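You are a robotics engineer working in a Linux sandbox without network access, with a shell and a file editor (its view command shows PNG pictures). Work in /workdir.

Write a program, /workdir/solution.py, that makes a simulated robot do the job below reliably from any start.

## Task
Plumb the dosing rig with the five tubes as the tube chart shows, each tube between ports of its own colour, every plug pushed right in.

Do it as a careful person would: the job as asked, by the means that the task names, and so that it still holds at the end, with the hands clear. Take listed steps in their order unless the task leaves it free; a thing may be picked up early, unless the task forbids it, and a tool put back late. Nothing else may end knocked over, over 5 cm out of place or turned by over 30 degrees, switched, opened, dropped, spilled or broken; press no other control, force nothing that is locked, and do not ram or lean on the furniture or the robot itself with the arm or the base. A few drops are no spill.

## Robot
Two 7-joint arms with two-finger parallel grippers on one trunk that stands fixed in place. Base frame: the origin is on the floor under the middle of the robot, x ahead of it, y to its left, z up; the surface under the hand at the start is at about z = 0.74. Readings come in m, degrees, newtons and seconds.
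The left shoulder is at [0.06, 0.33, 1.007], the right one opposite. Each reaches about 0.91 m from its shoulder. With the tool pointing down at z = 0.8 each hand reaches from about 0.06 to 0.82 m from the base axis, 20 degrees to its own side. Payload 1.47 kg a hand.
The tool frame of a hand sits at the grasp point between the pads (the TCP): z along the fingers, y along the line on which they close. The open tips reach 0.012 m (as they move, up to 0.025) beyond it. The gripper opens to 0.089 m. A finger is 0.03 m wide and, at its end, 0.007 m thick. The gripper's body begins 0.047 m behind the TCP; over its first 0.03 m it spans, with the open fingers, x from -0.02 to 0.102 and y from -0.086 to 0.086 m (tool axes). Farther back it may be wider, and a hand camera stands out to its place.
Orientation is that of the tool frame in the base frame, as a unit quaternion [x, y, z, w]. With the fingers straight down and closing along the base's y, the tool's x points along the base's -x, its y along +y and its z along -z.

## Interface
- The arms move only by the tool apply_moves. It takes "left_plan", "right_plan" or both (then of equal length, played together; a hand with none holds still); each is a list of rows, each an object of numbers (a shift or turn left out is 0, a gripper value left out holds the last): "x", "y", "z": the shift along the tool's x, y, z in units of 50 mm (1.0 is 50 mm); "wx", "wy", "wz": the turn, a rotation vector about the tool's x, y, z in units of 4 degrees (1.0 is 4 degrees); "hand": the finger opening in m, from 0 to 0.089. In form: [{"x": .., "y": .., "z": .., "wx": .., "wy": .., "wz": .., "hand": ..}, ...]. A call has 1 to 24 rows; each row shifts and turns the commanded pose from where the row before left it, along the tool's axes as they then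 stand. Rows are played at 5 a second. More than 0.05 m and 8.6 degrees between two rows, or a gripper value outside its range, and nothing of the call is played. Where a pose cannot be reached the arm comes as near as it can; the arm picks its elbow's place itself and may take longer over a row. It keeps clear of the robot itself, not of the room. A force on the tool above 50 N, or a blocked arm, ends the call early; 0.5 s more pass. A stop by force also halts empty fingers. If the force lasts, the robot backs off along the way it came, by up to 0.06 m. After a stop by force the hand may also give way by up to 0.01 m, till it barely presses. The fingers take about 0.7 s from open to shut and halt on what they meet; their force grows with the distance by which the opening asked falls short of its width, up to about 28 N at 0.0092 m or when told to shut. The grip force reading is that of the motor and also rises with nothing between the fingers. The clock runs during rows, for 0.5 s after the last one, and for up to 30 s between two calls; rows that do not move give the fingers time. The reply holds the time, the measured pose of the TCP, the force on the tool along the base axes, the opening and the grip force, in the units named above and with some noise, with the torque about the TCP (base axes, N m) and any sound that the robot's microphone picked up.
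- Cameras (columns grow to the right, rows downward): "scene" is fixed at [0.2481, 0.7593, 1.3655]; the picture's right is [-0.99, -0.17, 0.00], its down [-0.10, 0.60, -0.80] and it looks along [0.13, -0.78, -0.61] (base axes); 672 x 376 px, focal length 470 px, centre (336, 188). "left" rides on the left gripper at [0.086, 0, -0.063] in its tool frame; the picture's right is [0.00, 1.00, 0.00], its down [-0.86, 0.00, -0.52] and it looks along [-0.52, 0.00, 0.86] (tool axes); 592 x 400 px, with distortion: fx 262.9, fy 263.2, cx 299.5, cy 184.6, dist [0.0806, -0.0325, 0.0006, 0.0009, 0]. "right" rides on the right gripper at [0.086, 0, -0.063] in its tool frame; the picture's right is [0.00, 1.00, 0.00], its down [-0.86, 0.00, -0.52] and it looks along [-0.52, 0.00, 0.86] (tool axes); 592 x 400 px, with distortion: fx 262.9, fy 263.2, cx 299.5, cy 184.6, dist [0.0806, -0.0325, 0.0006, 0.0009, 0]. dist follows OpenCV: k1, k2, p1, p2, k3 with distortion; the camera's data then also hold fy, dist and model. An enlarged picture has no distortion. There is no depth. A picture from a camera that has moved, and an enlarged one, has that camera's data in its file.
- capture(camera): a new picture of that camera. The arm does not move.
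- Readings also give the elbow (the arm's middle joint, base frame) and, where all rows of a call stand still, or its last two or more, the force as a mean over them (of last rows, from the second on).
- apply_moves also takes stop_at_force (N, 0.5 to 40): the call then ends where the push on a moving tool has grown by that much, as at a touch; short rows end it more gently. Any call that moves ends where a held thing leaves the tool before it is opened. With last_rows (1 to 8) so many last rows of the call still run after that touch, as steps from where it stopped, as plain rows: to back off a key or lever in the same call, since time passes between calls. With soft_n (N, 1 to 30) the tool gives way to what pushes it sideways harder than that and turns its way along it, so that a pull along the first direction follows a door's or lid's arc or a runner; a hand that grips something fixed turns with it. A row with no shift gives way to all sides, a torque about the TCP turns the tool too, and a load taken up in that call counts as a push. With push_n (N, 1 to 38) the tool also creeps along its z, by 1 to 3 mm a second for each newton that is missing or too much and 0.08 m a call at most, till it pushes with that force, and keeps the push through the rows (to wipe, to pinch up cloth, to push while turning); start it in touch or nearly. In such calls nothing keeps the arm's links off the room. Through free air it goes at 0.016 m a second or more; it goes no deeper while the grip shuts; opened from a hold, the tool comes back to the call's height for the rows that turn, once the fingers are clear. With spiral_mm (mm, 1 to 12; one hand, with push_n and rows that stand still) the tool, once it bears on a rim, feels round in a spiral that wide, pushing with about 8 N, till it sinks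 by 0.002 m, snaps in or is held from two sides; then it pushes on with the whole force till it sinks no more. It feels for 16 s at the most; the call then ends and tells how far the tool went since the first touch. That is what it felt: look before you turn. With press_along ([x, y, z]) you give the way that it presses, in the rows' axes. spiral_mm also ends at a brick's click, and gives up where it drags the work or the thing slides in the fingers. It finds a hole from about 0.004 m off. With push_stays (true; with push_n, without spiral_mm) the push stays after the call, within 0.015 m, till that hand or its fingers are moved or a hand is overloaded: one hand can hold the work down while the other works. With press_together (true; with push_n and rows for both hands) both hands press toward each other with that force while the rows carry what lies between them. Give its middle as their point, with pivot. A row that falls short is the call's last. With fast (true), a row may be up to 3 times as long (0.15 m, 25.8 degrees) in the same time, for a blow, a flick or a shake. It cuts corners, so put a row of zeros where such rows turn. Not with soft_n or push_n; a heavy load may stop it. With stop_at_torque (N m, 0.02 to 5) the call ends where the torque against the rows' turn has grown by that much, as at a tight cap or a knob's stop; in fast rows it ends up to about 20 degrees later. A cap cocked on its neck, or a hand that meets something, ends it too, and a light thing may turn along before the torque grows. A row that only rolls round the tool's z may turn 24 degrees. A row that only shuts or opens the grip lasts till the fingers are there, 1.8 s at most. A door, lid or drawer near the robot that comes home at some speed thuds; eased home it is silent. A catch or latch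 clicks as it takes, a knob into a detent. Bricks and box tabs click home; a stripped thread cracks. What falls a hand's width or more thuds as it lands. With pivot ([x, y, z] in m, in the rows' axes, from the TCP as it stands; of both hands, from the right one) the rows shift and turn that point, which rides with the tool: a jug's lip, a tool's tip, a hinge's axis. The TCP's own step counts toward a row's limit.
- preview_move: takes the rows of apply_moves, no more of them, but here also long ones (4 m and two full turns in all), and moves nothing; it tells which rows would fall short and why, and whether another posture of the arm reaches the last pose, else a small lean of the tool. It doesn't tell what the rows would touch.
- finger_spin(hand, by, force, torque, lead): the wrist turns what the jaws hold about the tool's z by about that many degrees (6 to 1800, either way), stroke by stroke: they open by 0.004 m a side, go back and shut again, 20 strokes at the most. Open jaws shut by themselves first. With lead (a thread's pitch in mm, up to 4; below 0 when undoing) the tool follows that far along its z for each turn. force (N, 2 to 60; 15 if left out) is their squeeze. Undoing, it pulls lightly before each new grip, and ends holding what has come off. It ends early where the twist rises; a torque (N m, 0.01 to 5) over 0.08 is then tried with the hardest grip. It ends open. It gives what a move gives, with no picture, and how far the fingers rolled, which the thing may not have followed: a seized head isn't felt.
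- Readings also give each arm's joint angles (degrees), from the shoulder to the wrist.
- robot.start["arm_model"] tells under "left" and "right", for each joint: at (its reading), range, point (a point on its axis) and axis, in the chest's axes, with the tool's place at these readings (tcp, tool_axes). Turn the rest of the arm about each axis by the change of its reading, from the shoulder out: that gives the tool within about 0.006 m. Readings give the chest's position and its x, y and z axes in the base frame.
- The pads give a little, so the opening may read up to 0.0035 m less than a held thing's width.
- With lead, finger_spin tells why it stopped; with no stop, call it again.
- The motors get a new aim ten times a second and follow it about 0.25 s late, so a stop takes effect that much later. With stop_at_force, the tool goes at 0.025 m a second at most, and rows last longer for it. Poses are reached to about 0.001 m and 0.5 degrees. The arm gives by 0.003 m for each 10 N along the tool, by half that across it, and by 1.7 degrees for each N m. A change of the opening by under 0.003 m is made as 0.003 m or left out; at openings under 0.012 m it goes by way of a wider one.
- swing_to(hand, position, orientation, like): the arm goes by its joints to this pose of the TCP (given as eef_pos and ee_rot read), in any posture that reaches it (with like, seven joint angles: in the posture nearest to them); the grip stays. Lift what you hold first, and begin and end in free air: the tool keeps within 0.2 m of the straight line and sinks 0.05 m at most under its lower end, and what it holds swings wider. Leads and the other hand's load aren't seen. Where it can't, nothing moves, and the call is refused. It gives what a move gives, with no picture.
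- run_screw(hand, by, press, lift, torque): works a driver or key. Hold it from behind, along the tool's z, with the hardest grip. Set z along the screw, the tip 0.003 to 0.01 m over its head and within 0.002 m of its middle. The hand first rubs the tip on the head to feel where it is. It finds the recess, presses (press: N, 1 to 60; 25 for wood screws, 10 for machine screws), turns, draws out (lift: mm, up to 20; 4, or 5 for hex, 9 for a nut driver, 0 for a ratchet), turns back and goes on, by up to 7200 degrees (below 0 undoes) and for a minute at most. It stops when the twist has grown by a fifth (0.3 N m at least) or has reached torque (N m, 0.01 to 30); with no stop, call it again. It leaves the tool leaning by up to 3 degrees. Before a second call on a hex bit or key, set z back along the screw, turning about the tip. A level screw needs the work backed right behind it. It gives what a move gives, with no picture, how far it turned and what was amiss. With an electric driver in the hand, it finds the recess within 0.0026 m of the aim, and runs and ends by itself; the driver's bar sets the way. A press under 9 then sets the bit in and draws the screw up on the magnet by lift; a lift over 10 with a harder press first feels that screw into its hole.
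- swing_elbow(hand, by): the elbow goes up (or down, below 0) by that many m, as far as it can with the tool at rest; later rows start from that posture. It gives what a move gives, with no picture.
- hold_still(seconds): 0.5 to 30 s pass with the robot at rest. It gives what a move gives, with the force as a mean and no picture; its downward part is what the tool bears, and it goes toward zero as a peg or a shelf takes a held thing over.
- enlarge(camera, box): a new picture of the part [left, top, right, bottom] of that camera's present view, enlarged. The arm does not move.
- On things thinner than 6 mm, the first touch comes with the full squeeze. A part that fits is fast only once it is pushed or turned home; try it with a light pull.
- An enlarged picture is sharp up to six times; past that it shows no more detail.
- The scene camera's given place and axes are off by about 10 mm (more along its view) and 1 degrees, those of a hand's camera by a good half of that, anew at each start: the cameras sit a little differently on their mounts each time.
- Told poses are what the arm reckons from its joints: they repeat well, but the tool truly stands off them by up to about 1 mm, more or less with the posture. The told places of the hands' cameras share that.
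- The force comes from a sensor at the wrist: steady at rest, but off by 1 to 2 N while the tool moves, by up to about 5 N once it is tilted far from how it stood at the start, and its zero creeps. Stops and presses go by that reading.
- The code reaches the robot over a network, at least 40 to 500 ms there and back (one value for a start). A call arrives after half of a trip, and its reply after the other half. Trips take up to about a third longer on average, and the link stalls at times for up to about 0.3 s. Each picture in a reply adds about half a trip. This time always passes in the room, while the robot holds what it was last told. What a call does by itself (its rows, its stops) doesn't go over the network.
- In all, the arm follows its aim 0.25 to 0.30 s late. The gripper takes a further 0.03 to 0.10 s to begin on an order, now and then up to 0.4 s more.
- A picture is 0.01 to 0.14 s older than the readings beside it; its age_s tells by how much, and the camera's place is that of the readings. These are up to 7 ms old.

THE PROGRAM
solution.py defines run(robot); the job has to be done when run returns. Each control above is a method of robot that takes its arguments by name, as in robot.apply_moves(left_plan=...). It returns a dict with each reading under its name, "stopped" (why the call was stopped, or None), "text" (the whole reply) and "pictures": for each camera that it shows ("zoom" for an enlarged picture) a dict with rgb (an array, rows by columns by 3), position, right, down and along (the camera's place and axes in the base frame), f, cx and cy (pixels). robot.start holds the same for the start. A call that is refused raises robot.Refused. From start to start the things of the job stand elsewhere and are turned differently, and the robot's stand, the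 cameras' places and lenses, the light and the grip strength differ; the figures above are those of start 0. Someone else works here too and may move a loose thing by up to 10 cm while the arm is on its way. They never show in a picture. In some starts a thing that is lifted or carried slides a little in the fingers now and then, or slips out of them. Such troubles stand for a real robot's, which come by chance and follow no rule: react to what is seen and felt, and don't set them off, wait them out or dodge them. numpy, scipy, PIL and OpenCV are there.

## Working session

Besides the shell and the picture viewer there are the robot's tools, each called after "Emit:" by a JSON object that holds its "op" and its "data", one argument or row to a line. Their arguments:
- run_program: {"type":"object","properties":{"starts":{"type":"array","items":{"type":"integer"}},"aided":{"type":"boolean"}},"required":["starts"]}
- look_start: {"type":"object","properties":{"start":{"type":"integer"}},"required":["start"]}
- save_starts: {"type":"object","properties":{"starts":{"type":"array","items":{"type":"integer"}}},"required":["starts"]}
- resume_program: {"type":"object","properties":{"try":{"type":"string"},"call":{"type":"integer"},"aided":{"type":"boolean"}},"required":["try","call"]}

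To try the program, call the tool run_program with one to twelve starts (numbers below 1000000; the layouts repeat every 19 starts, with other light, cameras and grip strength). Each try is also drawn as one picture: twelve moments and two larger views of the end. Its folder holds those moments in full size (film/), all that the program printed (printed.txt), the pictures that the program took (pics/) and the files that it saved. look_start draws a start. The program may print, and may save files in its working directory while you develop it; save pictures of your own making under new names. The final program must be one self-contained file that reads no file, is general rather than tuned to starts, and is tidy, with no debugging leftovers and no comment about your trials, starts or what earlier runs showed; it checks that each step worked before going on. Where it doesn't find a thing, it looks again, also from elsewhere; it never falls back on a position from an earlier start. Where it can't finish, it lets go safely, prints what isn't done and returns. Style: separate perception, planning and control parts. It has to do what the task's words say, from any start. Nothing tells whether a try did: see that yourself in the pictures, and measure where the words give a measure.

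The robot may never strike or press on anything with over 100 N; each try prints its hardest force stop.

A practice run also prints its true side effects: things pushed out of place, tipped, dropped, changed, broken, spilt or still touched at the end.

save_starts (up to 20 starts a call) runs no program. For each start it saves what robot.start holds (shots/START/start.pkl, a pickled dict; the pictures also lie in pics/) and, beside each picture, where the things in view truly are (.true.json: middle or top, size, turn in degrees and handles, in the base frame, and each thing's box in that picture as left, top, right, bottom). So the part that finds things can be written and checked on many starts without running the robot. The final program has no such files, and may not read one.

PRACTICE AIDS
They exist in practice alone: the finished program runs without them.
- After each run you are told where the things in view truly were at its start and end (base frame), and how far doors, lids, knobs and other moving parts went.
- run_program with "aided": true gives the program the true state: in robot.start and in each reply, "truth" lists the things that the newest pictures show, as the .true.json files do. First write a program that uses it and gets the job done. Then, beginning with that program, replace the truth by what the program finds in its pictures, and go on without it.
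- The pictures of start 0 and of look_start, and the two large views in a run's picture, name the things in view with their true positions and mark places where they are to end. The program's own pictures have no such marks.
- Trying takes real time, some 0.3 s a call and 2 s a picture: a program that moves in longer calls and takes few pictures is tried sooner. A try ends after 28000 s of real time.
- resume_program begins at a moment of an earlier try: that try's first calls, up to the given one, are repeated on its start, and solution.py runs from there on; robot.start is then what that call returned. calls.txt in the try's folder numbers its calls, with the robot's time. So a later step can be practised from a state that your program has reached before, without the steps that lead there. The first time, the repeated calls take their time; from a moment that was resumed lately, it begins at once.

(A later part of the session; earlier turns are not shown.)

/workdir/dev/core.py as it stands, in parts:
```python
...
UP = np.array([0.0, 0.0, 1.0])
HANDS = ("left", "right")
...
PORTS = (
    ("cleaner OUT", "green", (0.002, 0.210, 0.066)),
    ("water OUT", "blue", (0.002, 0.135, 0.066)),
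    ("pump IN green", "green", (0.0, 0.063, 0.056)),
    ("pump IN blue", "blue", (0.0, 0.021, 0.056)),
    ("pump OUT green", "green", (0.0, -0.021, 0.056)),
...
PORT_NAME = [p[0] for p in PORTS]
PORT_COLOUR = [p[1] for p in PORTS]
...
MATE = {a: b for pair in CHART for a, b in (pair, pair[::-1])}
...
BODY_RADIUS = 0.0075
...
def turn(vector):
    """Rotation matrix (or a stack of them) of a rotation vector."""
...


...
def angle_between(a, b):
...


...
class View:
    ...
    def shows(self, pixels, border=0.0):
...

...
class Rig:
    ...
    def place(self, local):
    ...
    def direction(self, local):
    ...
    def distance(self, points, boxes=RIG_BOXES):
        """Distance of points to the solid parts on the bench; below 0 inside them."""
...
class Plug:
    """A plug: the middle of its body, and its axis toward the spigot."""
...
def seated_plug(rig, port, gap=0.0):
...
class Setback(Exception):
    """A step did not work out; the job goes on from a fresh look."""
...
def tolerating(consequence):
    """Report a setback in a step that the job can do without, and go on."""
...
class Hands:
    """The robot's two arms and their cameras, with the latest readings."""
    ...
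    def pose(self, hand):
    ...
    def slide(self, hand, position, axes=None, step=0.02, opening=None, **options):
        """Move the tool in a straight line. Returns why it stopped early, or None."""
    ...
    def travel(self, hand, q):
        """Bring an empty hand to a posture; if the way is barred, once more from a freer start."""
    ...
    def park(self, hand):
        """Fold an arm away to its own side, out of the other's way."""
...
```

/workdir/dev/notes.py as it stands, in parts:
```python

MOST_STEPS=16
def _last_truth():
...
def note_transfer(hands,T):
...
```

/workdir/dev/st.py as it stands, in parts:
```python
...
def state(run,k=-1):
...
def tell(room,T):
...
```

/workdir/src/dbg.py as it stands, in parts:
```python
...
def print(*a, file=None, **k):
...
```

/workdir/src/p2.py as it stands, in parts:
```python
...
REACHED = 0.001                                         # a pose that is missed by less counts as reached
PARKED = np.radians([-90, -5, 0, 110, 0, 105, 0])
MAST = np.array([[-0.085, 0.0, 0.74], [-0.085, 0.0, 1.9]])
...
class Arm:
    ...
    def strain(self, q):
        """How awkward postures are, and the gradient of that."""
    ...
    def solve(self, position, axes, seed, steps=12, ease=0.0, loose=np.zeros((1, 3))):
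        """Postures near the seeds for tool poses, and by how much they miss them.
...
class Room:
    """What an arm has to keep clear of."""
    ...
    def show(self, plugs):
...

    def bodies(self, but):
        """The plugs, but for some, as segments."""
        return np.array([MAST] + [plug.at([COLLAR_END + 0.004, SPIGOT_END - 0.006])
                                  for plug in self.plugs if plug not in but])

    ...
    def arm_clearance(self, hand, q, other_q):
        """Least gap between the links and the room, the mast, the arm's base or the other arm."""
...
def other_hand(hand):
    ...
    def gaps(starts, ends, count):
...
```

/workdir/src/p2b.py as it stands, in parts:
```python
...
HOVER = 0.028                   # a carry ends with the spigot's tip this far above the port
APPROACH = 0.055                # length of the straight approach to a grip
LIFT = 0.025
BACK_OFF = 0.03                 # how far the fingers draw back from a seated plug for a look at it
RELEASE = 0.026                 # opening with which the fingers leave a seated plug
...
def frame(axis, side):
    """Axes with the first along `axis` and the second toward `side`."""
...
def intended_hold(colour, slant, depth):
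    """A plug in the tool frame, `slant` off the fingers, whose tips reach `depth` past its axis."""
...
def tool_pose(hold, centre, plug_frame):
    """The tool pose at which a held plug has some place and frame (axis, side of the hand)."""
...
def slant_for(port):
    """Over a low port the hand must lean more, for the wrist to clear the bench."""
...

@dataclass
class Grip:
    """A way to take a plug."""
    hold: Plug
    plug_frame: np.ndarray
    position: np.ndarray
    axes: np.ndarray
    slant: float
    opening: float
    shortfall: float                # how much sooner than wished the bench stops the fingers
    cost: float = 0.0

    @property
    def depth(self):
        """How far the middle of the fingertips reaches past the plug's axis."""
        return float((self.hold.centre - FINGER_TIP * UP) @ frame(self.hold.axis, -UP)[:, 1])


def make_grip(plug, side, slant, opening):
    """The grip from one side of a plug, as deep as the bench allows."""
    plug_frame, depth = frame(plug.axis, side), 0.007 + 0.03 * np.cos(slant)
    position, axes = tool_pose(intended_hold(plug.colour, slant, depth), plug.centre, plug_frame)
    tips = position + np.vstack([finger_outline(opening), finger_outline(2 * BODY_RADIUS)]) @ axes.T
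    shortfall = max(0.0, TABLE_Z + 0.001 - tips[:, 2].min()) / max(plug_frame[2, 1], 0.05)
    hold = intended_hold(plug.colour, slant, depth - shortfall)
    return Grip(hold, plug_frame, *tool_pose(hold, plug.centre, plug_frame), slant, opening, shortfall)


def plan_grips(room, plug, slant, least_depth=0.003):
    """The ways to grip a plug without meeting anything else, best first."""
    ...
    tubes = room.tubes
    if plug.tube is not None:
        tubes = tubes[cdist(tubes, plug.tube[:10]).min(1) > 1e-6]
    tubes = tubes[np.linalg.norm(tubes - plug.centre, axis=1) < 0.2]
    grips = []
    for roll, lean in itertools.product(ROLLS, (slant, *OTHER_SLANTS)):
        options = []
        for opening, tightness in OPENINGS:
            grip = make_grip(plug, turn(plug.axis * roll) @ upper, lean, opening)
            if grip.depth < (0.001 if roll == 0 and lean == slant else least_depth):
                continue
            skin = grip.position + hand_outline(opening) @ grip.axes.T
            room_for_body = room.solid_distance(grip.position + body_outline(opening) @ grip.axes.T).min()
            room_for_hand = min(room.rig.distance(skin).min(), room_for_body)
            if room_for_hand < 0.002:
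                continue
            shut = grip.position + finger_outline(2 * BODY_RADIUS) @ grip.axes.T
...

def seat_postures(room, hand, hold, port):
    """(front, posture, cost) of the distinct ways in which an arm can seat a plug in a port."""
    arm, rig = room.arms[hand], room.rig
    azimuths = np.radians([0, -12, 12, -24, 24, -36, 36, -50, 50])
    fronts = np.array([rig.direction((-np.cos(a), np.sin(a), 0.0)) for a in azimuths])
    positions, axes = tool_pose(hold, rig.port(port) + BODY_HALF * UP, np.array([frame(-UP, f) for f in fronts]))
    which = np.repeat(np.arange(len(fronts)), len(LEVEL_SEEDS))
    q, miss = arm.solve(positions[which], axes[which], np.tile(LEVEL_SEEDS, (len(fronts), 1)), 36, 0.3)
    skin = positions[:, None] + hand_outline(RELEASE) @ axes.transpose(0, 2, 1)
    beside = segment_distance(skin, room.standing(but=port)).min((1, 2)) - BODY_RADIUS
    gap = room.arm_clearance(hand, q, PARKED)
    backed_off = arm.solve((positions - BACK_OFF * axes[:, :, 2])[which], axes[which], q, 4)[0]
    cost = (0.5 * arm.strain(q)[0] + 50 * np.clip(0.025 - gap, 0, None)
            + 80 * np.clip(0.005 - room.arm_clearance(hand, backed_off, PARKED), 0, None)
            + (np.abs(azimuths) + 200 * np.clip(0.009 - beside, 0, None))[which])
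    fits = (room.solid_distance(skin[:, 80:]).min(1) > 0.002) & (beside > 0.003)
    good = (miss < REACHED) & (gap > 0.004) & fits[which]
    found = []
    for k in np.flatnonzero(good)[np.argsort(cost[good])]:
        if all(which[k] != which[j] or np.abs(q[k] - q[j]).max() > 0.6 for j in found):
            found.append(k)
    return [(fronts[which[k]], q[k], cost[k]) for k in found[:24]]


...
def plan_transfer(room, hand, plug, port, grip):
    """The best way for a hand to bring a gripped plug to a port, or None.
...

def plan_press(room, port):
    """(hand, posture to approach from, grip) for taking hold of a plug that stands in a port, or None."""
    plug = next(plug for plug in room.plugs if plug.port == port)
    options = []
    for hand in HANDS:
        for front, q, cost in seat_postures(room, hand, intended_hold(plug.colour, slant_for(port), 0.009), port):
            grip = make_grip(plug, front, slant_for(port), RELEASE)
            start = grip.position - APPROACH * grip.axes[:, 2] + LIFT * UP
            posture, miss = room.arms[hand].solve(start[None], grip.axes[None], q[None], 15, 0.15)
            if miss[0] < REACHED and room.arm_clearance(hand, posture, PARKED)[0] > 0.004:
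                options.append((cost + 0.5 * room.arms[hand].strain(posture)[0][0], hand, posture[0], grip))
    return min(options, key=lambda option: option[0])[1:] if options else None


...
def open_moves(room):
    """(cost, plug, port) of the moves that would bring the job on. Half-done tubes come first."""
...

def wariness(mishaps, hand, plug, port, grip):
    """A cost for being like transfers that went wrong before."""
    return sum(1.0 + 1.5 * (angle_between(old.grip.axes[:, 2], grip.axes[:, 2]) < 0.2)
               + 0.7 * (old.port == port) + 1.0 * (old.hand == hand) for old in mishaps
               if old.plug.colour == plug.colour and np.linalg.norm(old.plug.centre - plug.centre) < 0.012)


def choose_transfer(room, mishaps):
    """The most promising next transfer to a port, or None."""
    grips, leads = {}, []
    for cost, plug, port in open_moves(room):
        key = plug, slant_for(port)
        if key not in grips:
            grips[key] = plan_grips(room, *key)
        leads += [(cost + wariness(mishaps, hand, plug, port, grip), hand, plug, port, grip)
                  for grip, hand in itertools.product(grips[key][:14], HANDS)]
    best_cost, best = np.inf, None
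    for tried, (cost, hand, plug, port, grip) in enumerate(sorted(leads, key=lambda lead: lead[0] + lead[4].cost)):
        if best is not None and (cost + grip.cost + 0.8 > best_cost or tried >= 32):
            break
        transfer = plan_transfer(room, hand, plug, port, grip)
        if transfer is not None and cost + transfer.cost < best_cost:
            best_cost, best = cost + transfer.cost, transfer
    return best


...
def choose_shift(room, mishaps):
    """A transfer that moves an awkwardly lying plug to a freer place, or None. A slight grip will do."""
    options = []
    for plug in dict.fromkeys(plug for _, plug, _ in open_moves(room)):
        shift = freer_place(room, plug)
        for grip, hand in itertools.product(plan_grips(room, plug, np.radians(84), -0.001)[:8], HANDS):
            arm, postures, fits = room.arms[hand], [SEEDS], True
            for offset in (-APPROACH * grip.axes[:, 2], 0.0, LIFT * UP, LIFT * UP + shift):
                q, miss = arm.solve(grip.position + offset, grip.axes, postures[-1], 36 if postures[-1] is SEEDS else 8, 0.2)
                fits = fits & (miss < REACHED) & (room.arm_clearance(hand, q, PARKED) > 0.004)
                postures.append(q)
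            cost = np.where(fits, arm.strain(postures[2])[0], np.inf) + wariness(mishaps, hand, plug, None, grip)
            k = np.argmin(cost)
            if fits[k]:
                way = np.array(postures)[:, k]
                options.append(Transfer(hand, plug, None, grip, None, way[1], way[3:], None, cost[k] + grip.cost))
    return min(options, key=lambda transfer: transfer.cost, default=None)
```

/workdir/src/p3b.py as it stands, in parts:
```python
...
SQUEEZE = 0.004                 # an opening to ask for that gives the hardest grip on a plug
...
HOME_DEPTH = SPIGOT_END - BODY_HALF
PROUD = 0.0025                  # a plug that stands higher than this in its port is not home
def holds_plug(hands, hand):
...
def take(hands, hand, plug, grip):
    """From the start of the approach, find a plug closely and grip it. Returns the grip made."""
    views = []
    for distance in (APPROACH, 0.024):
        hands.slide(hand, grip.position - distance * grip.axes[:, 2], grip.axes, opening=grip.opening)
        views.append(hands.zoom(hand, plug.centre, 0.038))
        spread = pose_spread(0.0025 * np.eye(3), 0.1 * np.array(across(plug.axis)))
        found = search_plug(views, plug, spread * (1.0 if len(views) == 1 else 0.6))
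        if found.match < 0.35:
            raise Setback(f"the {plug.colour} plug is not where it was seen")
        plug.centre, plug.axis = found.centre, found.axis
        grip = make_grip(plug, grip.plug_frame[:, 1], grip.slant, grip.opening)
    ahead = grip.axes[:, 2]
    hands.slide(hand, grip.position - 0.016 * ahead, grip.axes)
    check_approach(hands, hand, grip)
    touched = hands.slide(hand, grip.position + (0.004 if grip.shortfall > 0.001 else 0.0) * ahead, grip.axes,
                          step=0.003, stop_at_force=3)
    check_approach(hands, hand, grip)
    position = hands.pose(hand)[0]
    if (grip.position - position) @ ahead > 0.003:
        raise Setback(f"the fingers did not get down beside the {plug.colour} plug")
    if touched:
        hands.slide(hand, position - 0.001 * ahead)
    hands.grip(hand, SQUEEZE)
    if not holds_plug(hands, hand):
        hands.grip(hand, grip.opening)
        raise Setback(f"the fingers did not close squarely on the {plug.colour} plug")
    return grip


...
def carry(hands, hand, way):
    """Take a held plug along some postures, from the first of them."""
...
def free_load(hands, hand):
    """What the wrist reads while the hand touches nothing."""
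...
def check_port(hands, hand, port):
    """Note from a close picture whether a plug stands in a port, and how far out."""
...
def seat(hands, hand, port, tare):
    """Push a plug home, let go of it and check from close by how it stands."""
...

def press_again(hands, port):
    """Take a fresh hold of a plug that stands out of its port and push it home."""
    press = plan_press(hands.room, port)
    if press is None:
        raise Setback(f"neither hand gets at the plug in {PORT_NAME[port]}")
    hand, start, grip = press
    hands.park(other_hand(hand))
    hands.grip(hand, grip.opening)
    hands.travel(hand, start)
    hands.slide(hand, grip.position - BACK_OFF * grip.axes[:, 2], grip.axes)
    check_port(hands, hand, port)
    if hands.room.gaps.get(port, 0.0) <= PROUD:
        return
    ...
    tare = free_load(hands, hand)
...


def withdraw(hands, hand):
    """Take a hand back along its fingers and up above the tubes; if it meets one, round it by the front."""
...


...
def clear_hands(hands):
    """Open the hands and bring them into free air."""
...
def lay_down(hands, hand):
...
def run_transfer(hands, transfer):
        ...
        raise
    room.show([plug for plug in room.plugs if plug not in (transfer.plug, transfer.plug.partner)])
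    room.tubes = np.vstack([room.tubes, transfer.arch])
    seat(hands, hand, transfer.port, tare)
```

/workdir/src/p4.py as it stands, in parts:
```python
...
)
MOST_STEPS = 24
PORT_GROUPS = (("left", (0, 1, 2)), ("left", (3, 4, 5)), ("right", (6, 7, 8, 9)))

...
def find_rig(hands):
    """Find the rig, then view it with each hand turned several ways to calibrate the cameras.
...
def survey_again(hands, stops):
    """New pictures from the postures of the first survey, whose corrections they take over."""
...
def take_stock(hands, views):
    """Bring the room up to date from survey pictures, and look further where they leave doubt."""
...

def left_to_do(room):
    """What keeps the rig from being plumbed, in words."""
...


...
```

```bash
cd /workdir && python3 - <<'E'
def sub(f,a,b):
    s=open(f).read(); assert s.count(a)==1,(f,a,s.count(a)); open(f,'w').write(s.replace(a,b))
f='src/p2b.py'
sub(f,'''    shortfall: float                # how much sooner than wished the bench stops the fingers
''','''    shortfall: float = 0.0          # how much sooner than wished the bench or the rig stops the fingers
''')
sub(f,'''def make_grip(plug, side, slant, opening):
    """The grip from one side of a plug, as deep as the bench allows."""''','''def make_grip(rig, plug, side, slant, opening):
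    """The grip from one side of a plug, as deep as the bench and the rig allow."""''')
sub(f,'''max(plug_frame[2, 1], 0.05)
''','''max(plug_frame[2, 1], 0.05)
    shorter = shortfall + np.arange(0.0, 0.008, 0.001)
    shortfall = shorter[np.argmax(rig.distance(tips + shorter[:, None, None] * plug_frame[:, 1]).min(1) > 0.002)]
''')
sub(f,'make_grip(plug, turn(plug.axis * roll)','make_grip(room.rig, plug, turn(plug.axis * roll)')
sub(f,'''def plan_press(room, port):
    """(hand, posture to approach from, grip) for taking hold of a plug that stands in a port, or None."""
    plug = next(plug for plug in room.plugs if plug.port == port)
    options = []
    for hand in HANDS:
        for front, q, cost in seat_postures(room, hand, intended_hold(plug.colour, slant_for(port), 0.009), port):
            grip = make_grip(plug, front, slant_for(port), RELEASE)
            start = grip.position - APPROACH * grip.axes[:, 2] + LIFT * UP
            posture, miss = room.arms[hand].solve(start[None], grip.axes[None], q[None], 15, 0.15)
            if miss[0] < REACHED and room.arm_clearance(hand, posture, PARKED)[0] > 0.004:
                options.append((cost + 0.5 * room.arms[hand].strain(posture)[0][0], hand, posture[0], grip))
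    return min(options, key=lambda option: option[0])[1:] if options else None
''','''def plan_regrip(room, hand, port, hold, front, q):
    """How a hand takes hold of the plug in a port, in a posture near `q`. None if it cannot."""
    plug, plug_frame = seated_plug(room.rig, port, room.gaps[port]), frame(-UP, front)
    grip = Grip(hold, plug_frame, *tool_pose(hold, plug.centre, plug_frame), slant_for(port), RELEASE)
    start = grip.position - APPROACH * grip.axes[:, 2] + LIFT * UP
    above, miss = room.arms[hand].solve(start[None], grip.axes[None], q[None], 15, 0.15)
    if miss[0] > REACHED or room.arm_clearance(hand, above, PARKED)[0] < 0.004:
        return None
    return Regrip(hand, port, grip, above[0], 0.5 * room.arms[hand].strain(above)[0][0])


def plan_press(room, port):
    """The best way to take hold of a plug that stands out of its port, or None."""
    hold, options = intended_hold(PORT_COLOUR[port], slant_for(port), 0.009), []
    for hand in HANDS:
        for front, q, cost in seat_postures(room, hand, hold, port):
            regrip = plan_regrip(room, hand, port, hold, front, q)
            if regrip is not None:
                regrip.cost += cost
                options.append(regrip)
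    return min(options, key=lambda regrip: regrip.cost, default=None)


def plan_removal(room, seated):
    """The best way to pull a plug out of its port and lay its tube down in the open, or None.

    That is the transfer which would fetch it from there, run backward.
    """
    rest = room.without(seated)
    options = []
    for x, y, way in itertools.product((-0.13, -0.17, -0.21), (-0.1, 0.05), (-1, 1)):
        lane = room.rig.place(np.linspace((x, y + 0.155 * way, BODY_RADIUS), (x, y - 0.155 * way, BODY_RADIUS), 12))
        laid = Plug(seated.colour, lane[0], room.rig.direction((0.0, way, 0.0)))
        crowding = 10 * np.clip(0.03 - cdist(lane, np.vstack([MAST, rest.tubes])).min(1), 0, None).sum()
        for grip, hand in itertools.product(plan_grips(rest, laid, slant_for(seated.port))[:1], HANDS):
            transfer = plan_transfer(rest, hand, laid, seated.port, grip)
            regrip = transfer and plan_regrip(room, hand, seated.port, grip.hold, transfer.front, transfer.carry[-1])
            if regrip is not None:
                regrip.cost, regrip.carry = transfer.cost + crowding, transfer.carry[::-1]
                options.append(regrip)
    return min(options, key=lambda regrip: regrip.cost, default=None)
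''')
sub(f,'''def seat_postures(''','''@dataclass
class Regrip:
    """How a plug that stands in a port is taken hold of."""
    hand: str
    port: int
    grip: Grip
    above: np.ndarray               # posture from which the grip is approached
    cost: float
    carry: np.ndarray = None        # if it is to be pulled out: postures from the port to the bench


def seat_postures(''')
sub(f,'''def wariness(mishaps, hand, plug, port, grip):
    """A cost for being like transfers that went wrong before."""
    return sum(1.0 + 1.5 * (angle_between(old.grip.axes[:, 2], grip.axes[:, 2]) < 0.2)
               + 0.7 * (old.port == port) + 1.0 * (old.hand == hand) for old in mishaps
               if old.plug.colour == plug.colour and np.linalg.norm(old.plug.centre - plug.centre) < 0.012)
''','''def mishaps_with(mishaps, plug):
    """Those of the transfers that went wrong which were meant for a plug where it lies now."""
    return [old for old in mishaps
            if old.plug.colour == plug.colour and np.linalg.norm(old.plug.centre - plug.centre) < 0.015]


def wariness(mishaps, hand, plug, port, grip):
    """A cost for being like transfers that went wrong before."""
    return sum(1.0 + 1.5 * (angle_between(old.grip.axes[:, 2], grip.axes[:, 2]) < 0.2)
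               + 0.7 * (old.port == port) + 1.0 * (old.hand == hand) for old in mishaps_with(mishaps, plug))
''')
sub(f,'''    for cost, plug, port in open_moves(room):
        key = plug, slant_for(port)
''','''    for cost, plug, port in open_moves(room):
        if len(mishaps_with(mishaps, plug)) >= 4:
            continue
        key = plug, slant_for(port)
''')
sub(f,'''    for plug in dict.fromkeys(plug for _, plug, _ in open_moves(room)):
''','''    for plug in dict.fromkeys(plug for _, plug, _ in open_moves(room) if len(mishaps_with(mishaps, plug)) < 6):
''')
s=open(f).read()
s+='''

def misled(plug):
    """Whether the tube from a seated plug ends in another port than the chart shows."""
    return plug.partner is not None and plug.partner.port not in (None, MATE[plug.port])


def choose_removal(room):
    """A way to take a tube off that cannot be finished as it is, or None."""
    for plug in room.plugs:
        if plug.port is not None and (MATE[plug.port] not in room.gaps or misled(plug)):
            removal = plan_removal(room, plug)
            if removal is not None:
                return removal
    return None
'''
open(f,'w').write(s)
sub('src/p2.py','''    def bodies(self, but):''','''    def without(self, plug):
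        """The room with a plug's whole tube taken away."""
        room = Room(self.arms)
        room.rig, room.gaps = self.rig, self.gaps
        room.show([other for other in self.plugs if other not in (plug, plug.partner)])
        return room

    def bodies(self, but):''')
f='src/p3b.py'
sub(f,'make_grip(plug, grip.plug_frame','make_grip(hands.room.rig, plug, grip.plug_frame')
a=open(f).read(); i=a.index('def press_again'); j=a.index('def withdraw')
a=a[:i]+'''def approach_port(hands, regrip):
    """Bring open fingers in front of the plug in a port, and look at it."""
    hand, grip = regrip.hand, regrip.grip
    hands.park(other_hand(hand))
    hands.grip(hand, grip.opening)
    hands.travel(hand, regrip.above)
    hands.slide(hand, grip.position - BACK_OFF * grip.axes[:, 2], grip.axes)
    check_port(hands, hand, regrip.port)


def take_seated(hands, regrip):
    """Grip the plug in a port. Returns what the wrist read before the touch."""
    hand, grip = regrip.hand, regrip.grip
    if hands.slide(hand, grip.position, grip.axes, step=0.004, stop_at_force=5):
        raise Setback(f"the fingers met something beside {PORT_NAME[regrip.port]}")
    tare = free_load(hands, hand)
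    hands.grip(hand, SQUEEZE)
    if not holds_plug(hands, hand):
        raise Setback(f"the fingers did not close squarely on the plug in {PORT_NAME[regrip.port]}")
    return tare


def press_again(hands, port):
    """Take a fresh hold of a plug that stands out of its port and push it home."""
    regrip = plan_press(hands.room, port)
    if regrip is None:
        raise Setback(f"neither hand gets at the plug in {PORT_NAME[port]}")
    approach_port(hands, regrip)
    if hands.room.gaps.get(port, 0.0) > PROUD:
        seat(hands, regrip.hand, port, take_seated(hands, regrip))


'''+a[j:]
a+='''

def run_removal(hands, regrip):
    """Pull a plug out of its port and lay its tube down on the bench."""
    hand = regrip.hand
    approach_port(hands, regrip)
    if regrip.port not in hands.room.gaps:
        return
    take_seated(hands, regrip)
    if hands.slide(hand, hands.pose(hand)[0] + (HOME_DEPTH + HOVER) * UP, step=0.004, stop_at_force=25):
        raise Setback(f"the plug does not come out of {PORT_NAME[regrip.port]}")
    del hands.room.gaps[regrip.port]
    carry(hands, hand, regrip.carry)
    lay_down(hands, hand)
'''
open(f,'w').write(a)
sub(f,'''    room.show([plug for plug in room.plugs if plug not in (transfer.plug, transfer.plug.partner)])
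''','''    room.show(room.without(transfer.plug).plugs)
''')
E
cat > /tmp/p4new.py <<'E'
def left_to_do(room):
    """What keeps the rig from being plumbed, in words."""
    empty = [f"{PORT_NAME[port]} has no plug" for port in range(len(PORTS)) if port not in room.gaps]
    proud = [f"the plug in {PORT_NAME[port]} stands out" for port, gap in room.gaps.items() if gap > PROUD]
    return empty + proud + [f"the tube from {PORT_NAME[plug.port]} leads to {PORT_NAME[plug.partner.port]}"
                            for plug in room.plugs if plug.port is not None and misled(plug)]


class Job:
    """The round of looking and acting, with a memory of what has been tried."""

    def __init__(self, hands):
        self.hands, self.room = hands, hands.room
        self.mishaps = []                       # transfers that went wrong
        self.pressed = []                       # ports whose plug was pressed once more
        self.removals = 0

    def step(self):
        """Do the most useful thing that is open. Returns False if there is none."""
        for port, gap in self.room.gaps.items():
            if gap > PROUD and self.pressed.count(port) < MOST_REPEATS:
                self.pressed.append(port)
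                print("press", port)
                press_again(self.hands, port)
                return True
        transfer = choose_transfer(self.room, self.mishaps) or choose_shift(self.room, self.mishaps)
        if transfer is not None:
            try:
                note_transfer(self.hands, transfer)
                run_transfer(self.hands, transfer)
            except Setback:
                self.mishaps.append(transfer)
                raise
            return True
        removal = choose_removal(self.room) if self.removals < MOST_REPEATS else None
        if removal is not None:
            self.removals += 1
            print("removal", removal.hand, removal.port, removal.cost)
            run_removal(self.hands, removal)
        return removal is not None

    def plumb(self):
        """Survey and take the next step, until no step is left."""
        stops = find_rig(self.hands)
        take_stock(self.hands, [view for _, view in stops])
        for _ in range(MOST_STEPS):
            try:
                if not self.step():
                    return
            except Setback as setback:
                print("setback:", setback)
                if isinstance(setback, Rethink):
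                    clear_hands(self.hands)
                    continue
            clear_hands(self.hands)
            take_stock(self.hands, survey_again(self.hands, stops))


def run(robot):
    hands = Hands(robot)
    with tolerating("the job was given up"):
        Job(hands).plumb()
    clear_hands(hands)
    for hand in HANDS:
        with tolerating("an arm was left where it is"):
            hands.park(hand)
    undone = left_to_do(hands.room)
    print("not done: " + "; ".join(undone) if undone else "all ten plugs are home")
E
python3 - <<'E'
s=open('/workdir/src/p4.py').read(); s=s[:s.index('def left_to_do')]+open('/tmp/p4new.py').read()
s=s.replace('MOST_STEPS = 24\n','MOST_STEPS = 30\nMOST_REPEATS = 3\n')
open('/workdir/src/p4.py','w').write(s)
E
sed -i 's/^MOST_STEPS=16/MOST_STEPS=20/' dev/notes.py; ./build.sh dev/notes.py; cd dev; cat > t61.py <<'E'
from st import *
for run,k in (('026_start27',-1),('026_start34',-1),('026_start29',1),('026_start36',3),('026_start31',5),('026_start31',7),('026_start22',3)):
    room,V=state(run,k); t=time.process_time(); T=choose_transfer(room,[]); S=choose_shift(room,[]); t1=time.process_time(); R=choose_removal(room)
    print(run,tell(room,T),T and 'd%.1f'%(T.grip.depth*1e3),'shift',S and (S.hand,round(S.cost,1),round(S.grip.depth*1e3,1)),'%.1f'%(t1-t),'removal',R and (R.hand,R.port,round(R.cost,1)),'%.1f'%(time.process_time()-t1))
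E
python3 t61.py
```

```text
2242 solution.py
026_start27 None None shift ('right', np.float64(3.5), 1.3) 2.0 removal ('right', 9, np.float64(4.8)) 21.1
026_start34 l y [-0.04 -0.12  0.02] dip 50 -> 8 cost 2.5 grip 2.2 sl 80 az 0 d3.6 shift ('right', np.float64(2.1), 4.6) 3.4 removal ('right', 9, np.float64(4.8)) 19.4
026_start29 r b [-0.11  0.2   0.02] dip 29 -> 1 cost 0.3 grip 0.0 sl 84 az 0 d8.6 shift ('right', np.float64(0.2), 8.6) 28.1 removal ('left', 3, np.float64(1.8)) 21.7
026_start36 l g [-0.11 -0.2   0.02] dip 33 -> 6 cost 0.5 grip 0.0 sl 80 az -12 d9.6 shift ('left', np.float64(0.1), 8.6) 18.4 removal ('left', 4, np.float64(2.7)) 18.3
026_start31 l y [-0.1  -0.4   0.02] dip 27 -> 9 cost 0.7 grip 0.0 sl 84 az 0 d8.6 shift ('left', np.float64(0.1), 8.6) 12.8 removal ('left', 8, np.float64(3.3)) 13.6
026_start31 l g [-0.25 -0.03  0.01] dip -4 -> 2 cost 5.0 grip 0.3 sl 84 az -36 d4.2 shift ('left', np.float64(0.4), 4.8) 20.5 removal None 0.0
026_start22 r g [-0.14  0.06  0.02] dip 29 -> 4 cost 0.4 grip 0.0 sl 84 az 0 d8.6 shift ('right', np.float64(0.1), 8.6) 21.6 removal ('left', 6, np.float64(1.9)) 13.9
```

```bash
cd /workdir && ls && cat build.sh && wc -l src/*.py dev/notes.py solution.py
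```

```text
__pycache__
build.sh
dev
old
pics
runs
shots
solution.py
src
start0
#!/bin/bash
cd /workdir
cat src/p0.py src/p1*.py src/p2*.py src/p3*.py src/p4.py > dev/core.py
if [ "$1" = final ]; then cp dev/core.py solution.py; else cat dev/core.py $1 src/dbg.py > solution.py; fi
python3 -m py_compile solution.py && wc -l solution.py
    58 src/dbg.py
   144 src/p0.py
   198 src/p1.py
    74 src/p1b.py
   341 src/p1c.py
   264 src/p2.py
   512 src/p2b.py
   184 src/p3.py
   269 src/p3b.py
   178 src/p4.py
    20 dev/notes.py
  2242 solution.py
  4484 total
```

```bash
cd /workdir && cat src/p0*.py src/p4*.py dev/notes.py src/dbg.py
```

```text
"""Plumb the dosing rig: plug five tubes into the ports that the tube chart pairs.

The program repeats one cycle until every port is filled: survey the bench with the hand
cameras, choose a loose plug and its port, grip the plug across its body, stand it upright,
aim it by sight, push it home and check that it holds.

Parts: description of the equipment, perception, planning, control, and the job itself.
Lengths are in metres and angles in radians unless a name says otherwise.
"""
import itertools
from contextlib import contextmanager
from dataclasses import dataclass

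import cv2
import numpy as np
from scipy.linalg import block_diag
from scipy.ndimage import map_coordinates, uniform_filter1d
from scipy.optimize import least_squares
from scipy.spatial.distance import cdist
from scipy.spatial.transform import Rotation

# ======================================================================================
# The equipment
# ======================================================================================

TABLE_Z = 0.74
BENCH_COLOUR = np.array([1.13, 1.0, 0.77])              # red, green and blue under neutral light
UP = np.array([0.0, 0.0, 1.0])
HANDS = ("left", "right")
SIDE = {"left": 1.0, "right": -1.0}
COLOURS = ("green", "blue", "yellow")

# The rig's own frame: origin on the bench under the middle of the pump's ports, x to the
# rig's back, y along the row toward the cleaner.
PORTS = (
    ("cleaner OUT", "green", (0.002, 0.210, 0.066)),
    ("water OUT", "blue", (0.002, 0.135, 0.066)),
    ("pump IN green", "green", (0.0, 0.063, 0.056)),
    ("pump IN blue", "blue", (0.0, 0.021, 0.056)),
    ("pump OUT green", "green", (0.0, -0.021, 0.056)),
    ("pump OUT blue", "blue", (0.0, -0.063, 0.056)),
    ("mixer IN green", "green", (0.014, -0.120, 0.040)),
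    ("mixer IN blue", "blue", (0.014, -0.160, 0.040)),
    ("mixer OUT", "yellow", (0.014, -0.200, 0.040)),
    ("spray IN", "yellow", (0.006, -0.290, 0.080)),
)
PORT_NAME = [p[0] for p in PORTS]
PORT_COLOUR = [p[1] for p in PORTS]
PORT_PLACE = np.array([p[2] for p in PORTS])
CHART = ((0, 2), (1, 3), (4, 6), (5, 7), (8, 9))       # the tube chart, from OUT to IN
MATE = {a: b for pair in CHART for a, b in (pair, pair[::-1])}
RING_RADIUS = 0.0096                                    # middle of a port's coloured ring
RING_EDGE = 0.0108                                      # its outer edge

# Solid parts of the bench in the rig's frame, as (low corner, high corner).
RIG_BOXES = np.array([
    ((-0.028, 0.174, 0.0), (0.048, 0.246, 0.066)),      # cleaner
    ((-0.028, 0.103, 0.0), (0.048, 0.167, 0.066)),      # water
    ((-0.036, 0.100, 0.0), (0.052, 0.250, 0.006)),      # their trays
    ((-0.032, -0.086, 0.0), (0.068, 0.086, 0.056)),     # pump
    ((0.023, -0.062, 0.0), (0.062, 0.062, 0.066)),      # its knobs
    ((-0.018, -0.219, 0.0), (0.044, -0.101, 0.040)),    # mixer
    ((-0.012, -0.308, 0.0), (0.062, -0.272, 0.080)),    # spray head and post
    ((-0.024, -0.334, 0.0), (0.056, -0.246, 0.012)),    # spray tray
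    ((0.090, -1.0, 0.0), (0.9, 1.0, 0.10)),             # the charts, leaning back
    ((0.130, -1.0, 0.0), (0.9, 1.0, 0.20)),
    ((0.170, -1.0, 0.0), (0.9, 1.0, 0.32)),
    ((-0.28, 0.355, 0.0), (0.2, 1.0, 0.025)),           # other work at both sides
    ((-0.07, 0.38, 0.0), (0.2, 1.0, 0.10)),
    ((-0.28, 0.52, 0.0), (0.2, 1.0, 0.10)),
    ((-0.28, -1.0, 0.0), (0.2, -0.46, 0.04)),
    ((-0.28, -1.0, 0.0), (0.2, -0.59, 0.10)),
])
ARCHES = np.array([((-0.04, -0.32, 0.0), (0.10, 0.24, 0.21))])      # room that fitted tubes may take up
BENCH_EDGE = -0.275                                     # x of the bench's front edge

# A plug, measured along its axis from the middle of its body toward the spigot.
BODY_HALF = 0.013
BODY_RADIUS = 0.0075
COLLAR_END = -0.021
COLLAR_RADIUS = (0.0046, 0.0032)                        # at the body, at the tube
SPIGOT_END = 0.027
SPIGOT_RADIUS = 0.00275
TUBE_RADIUS = 0.0022
TUBE_LENGTH = 0.27

# A hand, in its tool frame.
CAMERA_PLACE = np.array([0.086, 0.0, -0.063])
CAMERA_AXES = Rotation.from_matrix(
    np.array([[0.0, 1.0, 0.0], [-0.857, 0.0, -0.515], [-0.515, 0.0, 0.857]]).T).as_matrix()
FINGER_TIP = 0.0255                                     # reach of nearly shut fingers past the TCP
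FINGER_HALF = 0.015
WIDE_OPEN = 0.089


def finger_outline(opening):
    """Points on the skin of the two fingers, from the tips backward."""
    tip = FINGER_TIP - 0.0135 * (opening / WIDE_OPEN) ** 3
    sections = ((0.0, 0.007), (0.008, 0.007), (0.016, 0.007), (0.017, 0.013), (0.028, 0.014),
                (0.040, 0.016), (0.050, 0.022), (0.060, 0.033))
    return np.array([(x, side * (opening / 2 + y), tip - back)
                     for (back, thick), side in itertools.product(sections, (-1, 1))
                     for x, y in itertools.product(np.linspace(-FINGER_HALF, FINGER_HALF, 5), (0.0, thick))])


def body_outline(opening):
    """Points on the skin of the gripper's body and its camera."""
    knuckle = 0.064 + 0.022 * opening / WIDE_OPEN
    sections = ((-0.047, 0.017, knuckle - 0.010), (-0.060, 0.019, knuckle), (-0.078, 0.024, 0.060),
                (-0.100, 0.033, 0.052), (-0.125, 0.038, 0.044), (-0.150, 0.040, 0.040))
    points = [(sx * x, sy * y, z) for z, x, y in sections for sx in (-1, 0, 1) for sy in np.linspace(-1, 1, 9)]
    points += itertools.product((-0.056,), (-0.017, 0.0, 0.017), (-0.080, -0.099, -0.118))
    points += itertools.product((0.078, 0.096, 0.115), (-0.022, 0.0, 0.022), (-0.052, -0.072, -0.092))
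    return np.array(points + [(0.04, 0.0, -0.11), (0.06, 0.0, -0.095)])


def hand_outline(opening):
    return np.vstack([finger_outline(opening), body_outline(opening)])


def unit(v):
    v = np.asarray(v, float)
    return v / np.maximum(np.linalg.norm(v, axis=-1, keepdims=True), 1e-12)


def turn(vector):
    """Rotation matrix (or a stack of them) of a rotation vector."""
    return Rotation.from_rotvec(vector).as_matrix()


def turn_of(matrix):
    """Rotation vector (or a stack of them) of a rotation matrix."""
    return Rotation.from_matrix(matrix).as_rotvec()


def across(axis):
    """Two unit vectors square to an axis and to each other."""
    first = unit(np.cross(axis, np.eye(3)[np.argmin(np.abs(axis))]))
    return first, np.cross(axis, first)


def angle_between(a, b):
    return float(np.arccos(np.clip(np.dot(unit(a), unit(b)), -1.0, 1.0)))



# ======================================================================================
# The job
# ======================================================================================

# Camera stations as (eye, target, the picture's down) in the rig's frame, for the left hand;
# the right hand's are mirrored about the middle of the row.
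CALIBRATION_STATIONS = (
    ((-0.08, 0.10, 0.27), (0.02, 0.06, 0.05), (1.0, 0.0, 0.0)),
    ((-0.03, -0.02, 0.26), (-0.02, 0.12, 0.05), (0.0, 1.0, 0.0)),
    ((0.02, 0.08, 0.26), (-0.05, 0.08, 0.05), (-1.0, 0.0, 0.0)),
    ((-0.03, 0.20, 0.26), (-0.02, 0.08, 0.05), (0.0, -1.0, 0.0)),
)
SURVEY_STATIONS = (
    ((-0.02, 0.13, 0.38), (-0.13, 0.13, 0.0), (-1.0, 0.0, 0.0)),
    ((-0.19, 0.16, 0.37), (-0.12, 0.15, 0.0), (1.0, 0.0, 0.0)),
)
SEARCH_STATIONS = (
    ((-0.20, 0.05, 0.25), (-0.10, 0.08, 0.0), (1.0, 0.0, 0.0)),
    ((-0.13, 0.30, 0.33), (-0.10, 0.28, 0.0), (1.0, 0.0, 0.0)),
    ((-0.02, 0.22, 0.35), (-0.05, 0.18, 0.0), (-1.0, 0.0, 0.0)),
)
MOST_STEPS = 30
MOST_REPEATS = 3
PORT_GROUPS = (("left", (0, 1, 2)), ("left", (3, 4, 5)), ("right", (6, 7, 8, 9)))


def tour(hands, hand, stations):
    """(posture, picture) from those of some stations that a hand can get to."""
    rig, stops = hands.room.rig, []
    mirror, middle = np.array([1.0, SIDE[hand], 1.0]), np.array([0.0, -0.04, 0.0])
    for eye, target, picture_down in stations:
        with tolerating("a view was left out"):
            hands.point_camera(hand, rig.place(middle + mirror * eye), rig.place(middle + mirror * target),
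                               rig.direction(mirror * picture_down))
            stops.append((hands.joints(hand), hands.look(hand)))
    return stops


def find_rig(hands):
    """Find the rig, then view it with each hand turned several ways to calibrate the cameras.

    Returns the postures and pictures of the first survey.
    """
    views = [hands.view(hand, hands.robot.start["pictures"][hand]) for hand in HANDS]
    rig = calibrate(views)
    for x, hand in itertools.product((0.52, 0.62, 0.42), HANDS):
        if rig is None:
            with tolerating("a view was left out"):
                hands.point_camera(hand, np.array([x - 0.12, 0.1 * SIDE[hand], 1.10]), np.array([x, 0.0, 0.79]),
                                   np.array([1.0, 0.0, 0.0]))
                views.append(hands.look(hand))
                rig = calibrate(views)
    if rig is None:
        raise Setback("the rig is not in sight")
    hands.room.rig, stops = rig, []
    for hand in HANDS:
        with tolerating("an arm was left where it is"):
            hands.park(other_hand(hand))
        views += [view for _, view in tour(hands, hand, CALIBRATION_STATIONS)]
        stops += tour(hands, hand, SURVEY_STATIONS)
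    hands.room.rig = calibrate(views + [view for _, view in stops]) or rig
    return stops


def survey_again(hands, stops):
    """New pictures from the postures of the first survey, whose corrections they take over."""
    views = []
    for hand in sorted(HANDS, key=hands.parked):
        own = [(q, view) for q, view in stops if view.hand == hand]
        for q, first in sorted(own, key=lambda stop: np.abs(stop[0] - hands.joints(hand)).max()):
            with tolerating("a view was left out"):
                hands.park(other_hand(hand))
                hands.travel(hand, q)
                hands.grip(hand, WIDE_OPEN)
                views.append(hands.look(hand))
                views[-1].set_mount(first.mount)
    return views


def inspect(hands, ports):
    """Look closely at some ports from the front."""
    rig = hands.room.rig
    for hand, group in PORT_GROUPS:
        if set(group) & set(ports):
            middle = PORT_PLACE[list(group)].mean(0)
            with tolerating("a view was left out"):
                hands.point_camera(hand, rig.place(middle + (-0.22, 0.0, 0.16)),
                                   rig.place(middle + (-0.02, 0.0, 0.0)), rig.direction((1.0, 0.0, 0.0)))
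                for port in sorted(set(group) & set(ports)):
                    check_port(hands, hand, port)


def take_stock(hands, views):
    """Bring the room up to date from survey pictures, and look further where they leave doubt."""
    room, ports = hands.room, range(len(PORTS))
    room.show(survey_plugs(views, room.rig, room.gaps))
    noted = set(room.gaps)
    doubtful = [port for port in ports if shows_filled(views, room.rig, port) != (port in noted)]
    inspect(hands, ports if len(noted) == len(PORTS) else doubtful)
    if noted != set(room.gaps):
        room.show(survey_plugs(views, room.rig, room.gaps))
    if len(room.plugs) < len(PORTS) or any(plug.partner is None for plug in room.plugs):
        for hand in sorted(HANDS, key=hands.parked):
            views = views + [view for _, view in tour(hands, hand, SEARCH_STATIONS)]
        room.show(survey_plugs(views, room.rig, room.gaps))
    note_survey(hands, views)


def left_to_do(room):
    """What keeps the rig from being plumbed, in words."""
    empty = [f"{PORT_NAME[port]} has no plug" for port in range(len(PORTS)) if port not in room.gaps]
    proud = [f"the plug in {PORT_NAME[port]} stands out" for port, gap in room.gaps.items() if gap > PROUD]
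    return empty + proud + [f"the tube from {PORT_NAME[plug.port]} leads to {PORT_NAME[plug.partner.port]}"
                            for plug in room.plugs if plug.port is not None and misled(plug)]


class Job:
    """The round of looking and acting, with a memory of what has been tried."""

    def __init__(self, hands):
        self.hands, self.room = hands, hands.room
        self.mishaps = []                       # transfers that went wrong
        self.pressed = []                       # ports whose plug was pressed once more
        self.removals = 0

    def step(self):
        """Do the most useful thing that is open. Returns False if there is none."""
        for port, gap in self.room.gaps.items():
            if gap > PROUD and self.pressed.count(port) < MOST_REPEATS:
                self.pressed.append(port)
                print("press", port)
                press_again(self.hands, port)
                return True
        transfer = choose_transfer(self.room, self.mishaps) or choose_shift(self.room, self.mishaps)
        if transfer is not None:
            try:
                note_transfer(self.hands, transfer)
                run_transfer(self.hands, transfer)
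            except Setback:
                self.mishaps.append(transfer)
                raise
            return True
        removal = choose_removal(self.room) if self.removals < MOST_REPEATS else None
        if removal is not None:
            self.removals += 1
            print("removal", removal.hand, removal.port, removal.cost)
            run_removal(self.hands, removal)
        return removal is not None

    def plumb(self):
        """Survey and take the next step, until no step is left."""
        stops = find_rig(self.hands)
        take_stock(self.hands, [view for _, view in stops])
        for _ in range(MOST_STEPS):
            try:
                if not self.step():
                    return
            except Setback as setback:
                print("setback:", setback)
                if isinstance(setback, Rethink):
                    clear_hands(self.hands)
                    continue
            clear_hands(self.hands)
            take_stock(self.hands, survey_again(self.hands, stops))


def run(robot):
    hands = Hands(robot)
    with tolerating("the job was given up"):
        Job(hands).plumb()
    clear_hands(hands)
    for hand in HANDS:
        with tolerating("an arm was left where it is"):
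            hands.park(hand)
    undone = left_to_do(hands.room)
    print("not done: " + "; ".join(undone) if undone else "all ten plugs are home")

MOST_STEPS=20
def _last_truth():
    seen={}
    for e in LOG[-4:]:
        for t in e['truth'] or []:
            if t['name'].endswith('tube plug'): seen[t['name'],tuple(np.round(t['centre'],2))]=t
    return list(seen.values())
def note_survey(hands,views):
    rig=hands.room.rig; P=hands.room.plugs; T=_last_truth()
    SURVEYS.append(dict(rig=(rig.pose,rig.mounts),gains=hands.gains,gaps=dict(hands.room.gaps),ids=[v.log_id for v in views],mounts=[v.mount for v in views]))
    print('SURVEY',len(SURVEYS)-1,[v.log_id for v in views],'n',len(P),'in',sorted(p.port for p in P if p.port is not None),file=SPY.trace)
    for p in P:
        ts=[t for t in T if t['name'].startswith(p.colour)]
        d=min([np.array(t['centre'])-p.at(0.003) for t in ts],key=np.linalg.norm)*1e3 if ts else np.zeros(3)
        print('     ',p.colour[:4],rig.local(p.centre).round(3),p.axis.round(2),'m%.2f'%p.match,'err',d.round(0),'port',p.port,'->',P.index(p.partner) if p.partner else None,'%.2f'%getattr(p,'score',0),file=SPY.trace)
def note_transfer(hands,T):
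    rig=hands.room.rig
    s='%s %s %s dip %d -> %s cost %.1f grip %.1f sl %d d%.1f o%d az %d'%(T.hand[0],T.plug.colour[0],rig.local(T.plug.centre).round(2),np.degrees(np.arcsin(-T.plug.axis[2])),T.port,T.cost,T.grip.cost,np.degrees(T.grip.slant).round(),T.grip.depth*1e3,T.grip.opening*1e3,np.degrees(np.arcsin(T.front[1])).round() if T.port is not None else 0)
    print('TRANSFER',s,getattr(T,'info',''),file=SPY.trace,flush=True)

# ---- development wrapper
import pickle, time, traceback, builtins
np.set_printoptions(precision=4, suppress=True, linewidth=220)
LOG = []; SURVEYS = []; SPY = None
def print(*a, file=None, **k):
    if file is None and SPY is not None: builtins.print('>>', *a, file=SPY.trace, flush=True)
    if file is not None or VERBOSE or not str(a[0]).startswith(' '): builtins.print(*a, file=file, **k)
VERBOSE = False
class _Spy:
    def __init__(s, robot):
        s.r = robot; s.start = robot.start; s.Refused = robot.Refused; s.n = 0; s.last = robot.start; s.t0 = time.time()
        s.trace = open('trace.txt', 'w')
    def __getattr__(s, name):
        def f(**kw):
            t = time.time()
            try: r = getattr(s.r, name)(**kw)
            except s.Refused as e:
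                print('REFUSED', name, e, file=s.trace); raise
            s.n += 1
            if name in ('capture', 'enlarge'):
                p = dict(list(r['pictures'].values())[0]); p['rgb'] = cv2.imencode('.png', np.ascontiguousarray(p['rgb']))[1]
                LOG.append(dict(n=s.n, cam=kw['camera'], pic=p, box=kw.get('box'), truth=r.get('truth'), read={k: v for k, v in s.last.items() if k not in ('pictures', 'truth', 'arm_model')}))
                print(s.n, name, kw, 'view', len(LOG) - 1, file=s.trace, flush=True)
            elif 't' in r:
                s.last = r; h = s.h = kw.get('hand') or ('left' if 'left_plan' in kw else 'right' if 'right_plan' in kw else s.h)
                ex = [l.replace('the force on the tool changed by as much as was asked; the commanded pose now', 'touch').replace('tool went since the first touch', '')[:110] for l in r['text'].split('\n') if not l.startswith(('left_', 'right_', 'chest', 't:')) and 'joints allow' not in l and 'so far' not in l]
                print(s.n, name[:5], h[0], 't', r['t'], 'w%.0f+%.1f' % (t - s.t0, time.time() - t), r[h + '_eef_pos'], 'q', np.round(r[h + '_joint angles']).astype(int).tolist(), 'F', r[h + '_wrist_force'], *(['M', r[h + '_ft_torque']] if 'pivot' in kw or name == 'hold_still' else []), 'o', r[h + '_opening'], {k: v for k, v in kw.items() if k in ('stop_at_force', 'push_n', 'spiral_mm')} or '', ex or '', file=s.trace, flush=True)
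            return r
        return f
_view = Hands.view
def _v(self, hand, picture):
    v = _view(self, hand, picture); v.log_id = len(LOG) - 1
    if LOG and 'gains' not in LOG[-1] and LOG[-1]['cam'] == hand: LOG[-1].update(gains=v.gains, mount=v.mount)
    return v
Hands.view = _v
_search = search_plug
def search_plug(views, plug, spread, **k):
    r = _search(views, plug, spread, **k)
    if k.get('count') != 64:
        LOG[-1]['fit'] = (plug.colour, plug.centre, plug.axis, r.centre, r.axis, r.match)
        ts = [np.array(t['centre']) - r.at(0.003) for t in LOG[-1]['truth'] or [] if t['name'] == plug.colour + ' tube plug']
        print('     fit m%.2f' % r.match, 'moved', ((r.centre - plug.centre) * 1e3).round(1), '%.1f deg' % np.degrees(angle_between(r.axis, plug.axis)), 'axis', r.axis.round(3), 'truth', (min(ts, key=np.linalg.norm) * 1e3).round(1) if ts else '', file=SPY.trace)
    return r
_ring = measure_ring
def measure_ring(view, port, place, reach=0.006):
    r = _ring(view, port, place, reach)
    if reach == 0.004: print('     ring', None if r is None else ((r - place) * 1e3).round(1), file=SPY.trace)
    return r
_run = run
def run(robot):
    global SPY
    SPY = _Spy(robot)
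    pickle.dump({k: v for k, v in robot.start.items() if k != 'pictures'}, open('start.pkl', 'wb'))
    try: _run(SPY)
    finally:
        pickle.dump(LOG, open('log.pkl', 'wb')); pickle.dump(SURVEYS, open('surveys.pkl', 'wb'))
        print('calls', SPY.n, 'wall %.0f' % (time.time() - SPY.t0), 'cpu %.0f' % time.process_time())
```

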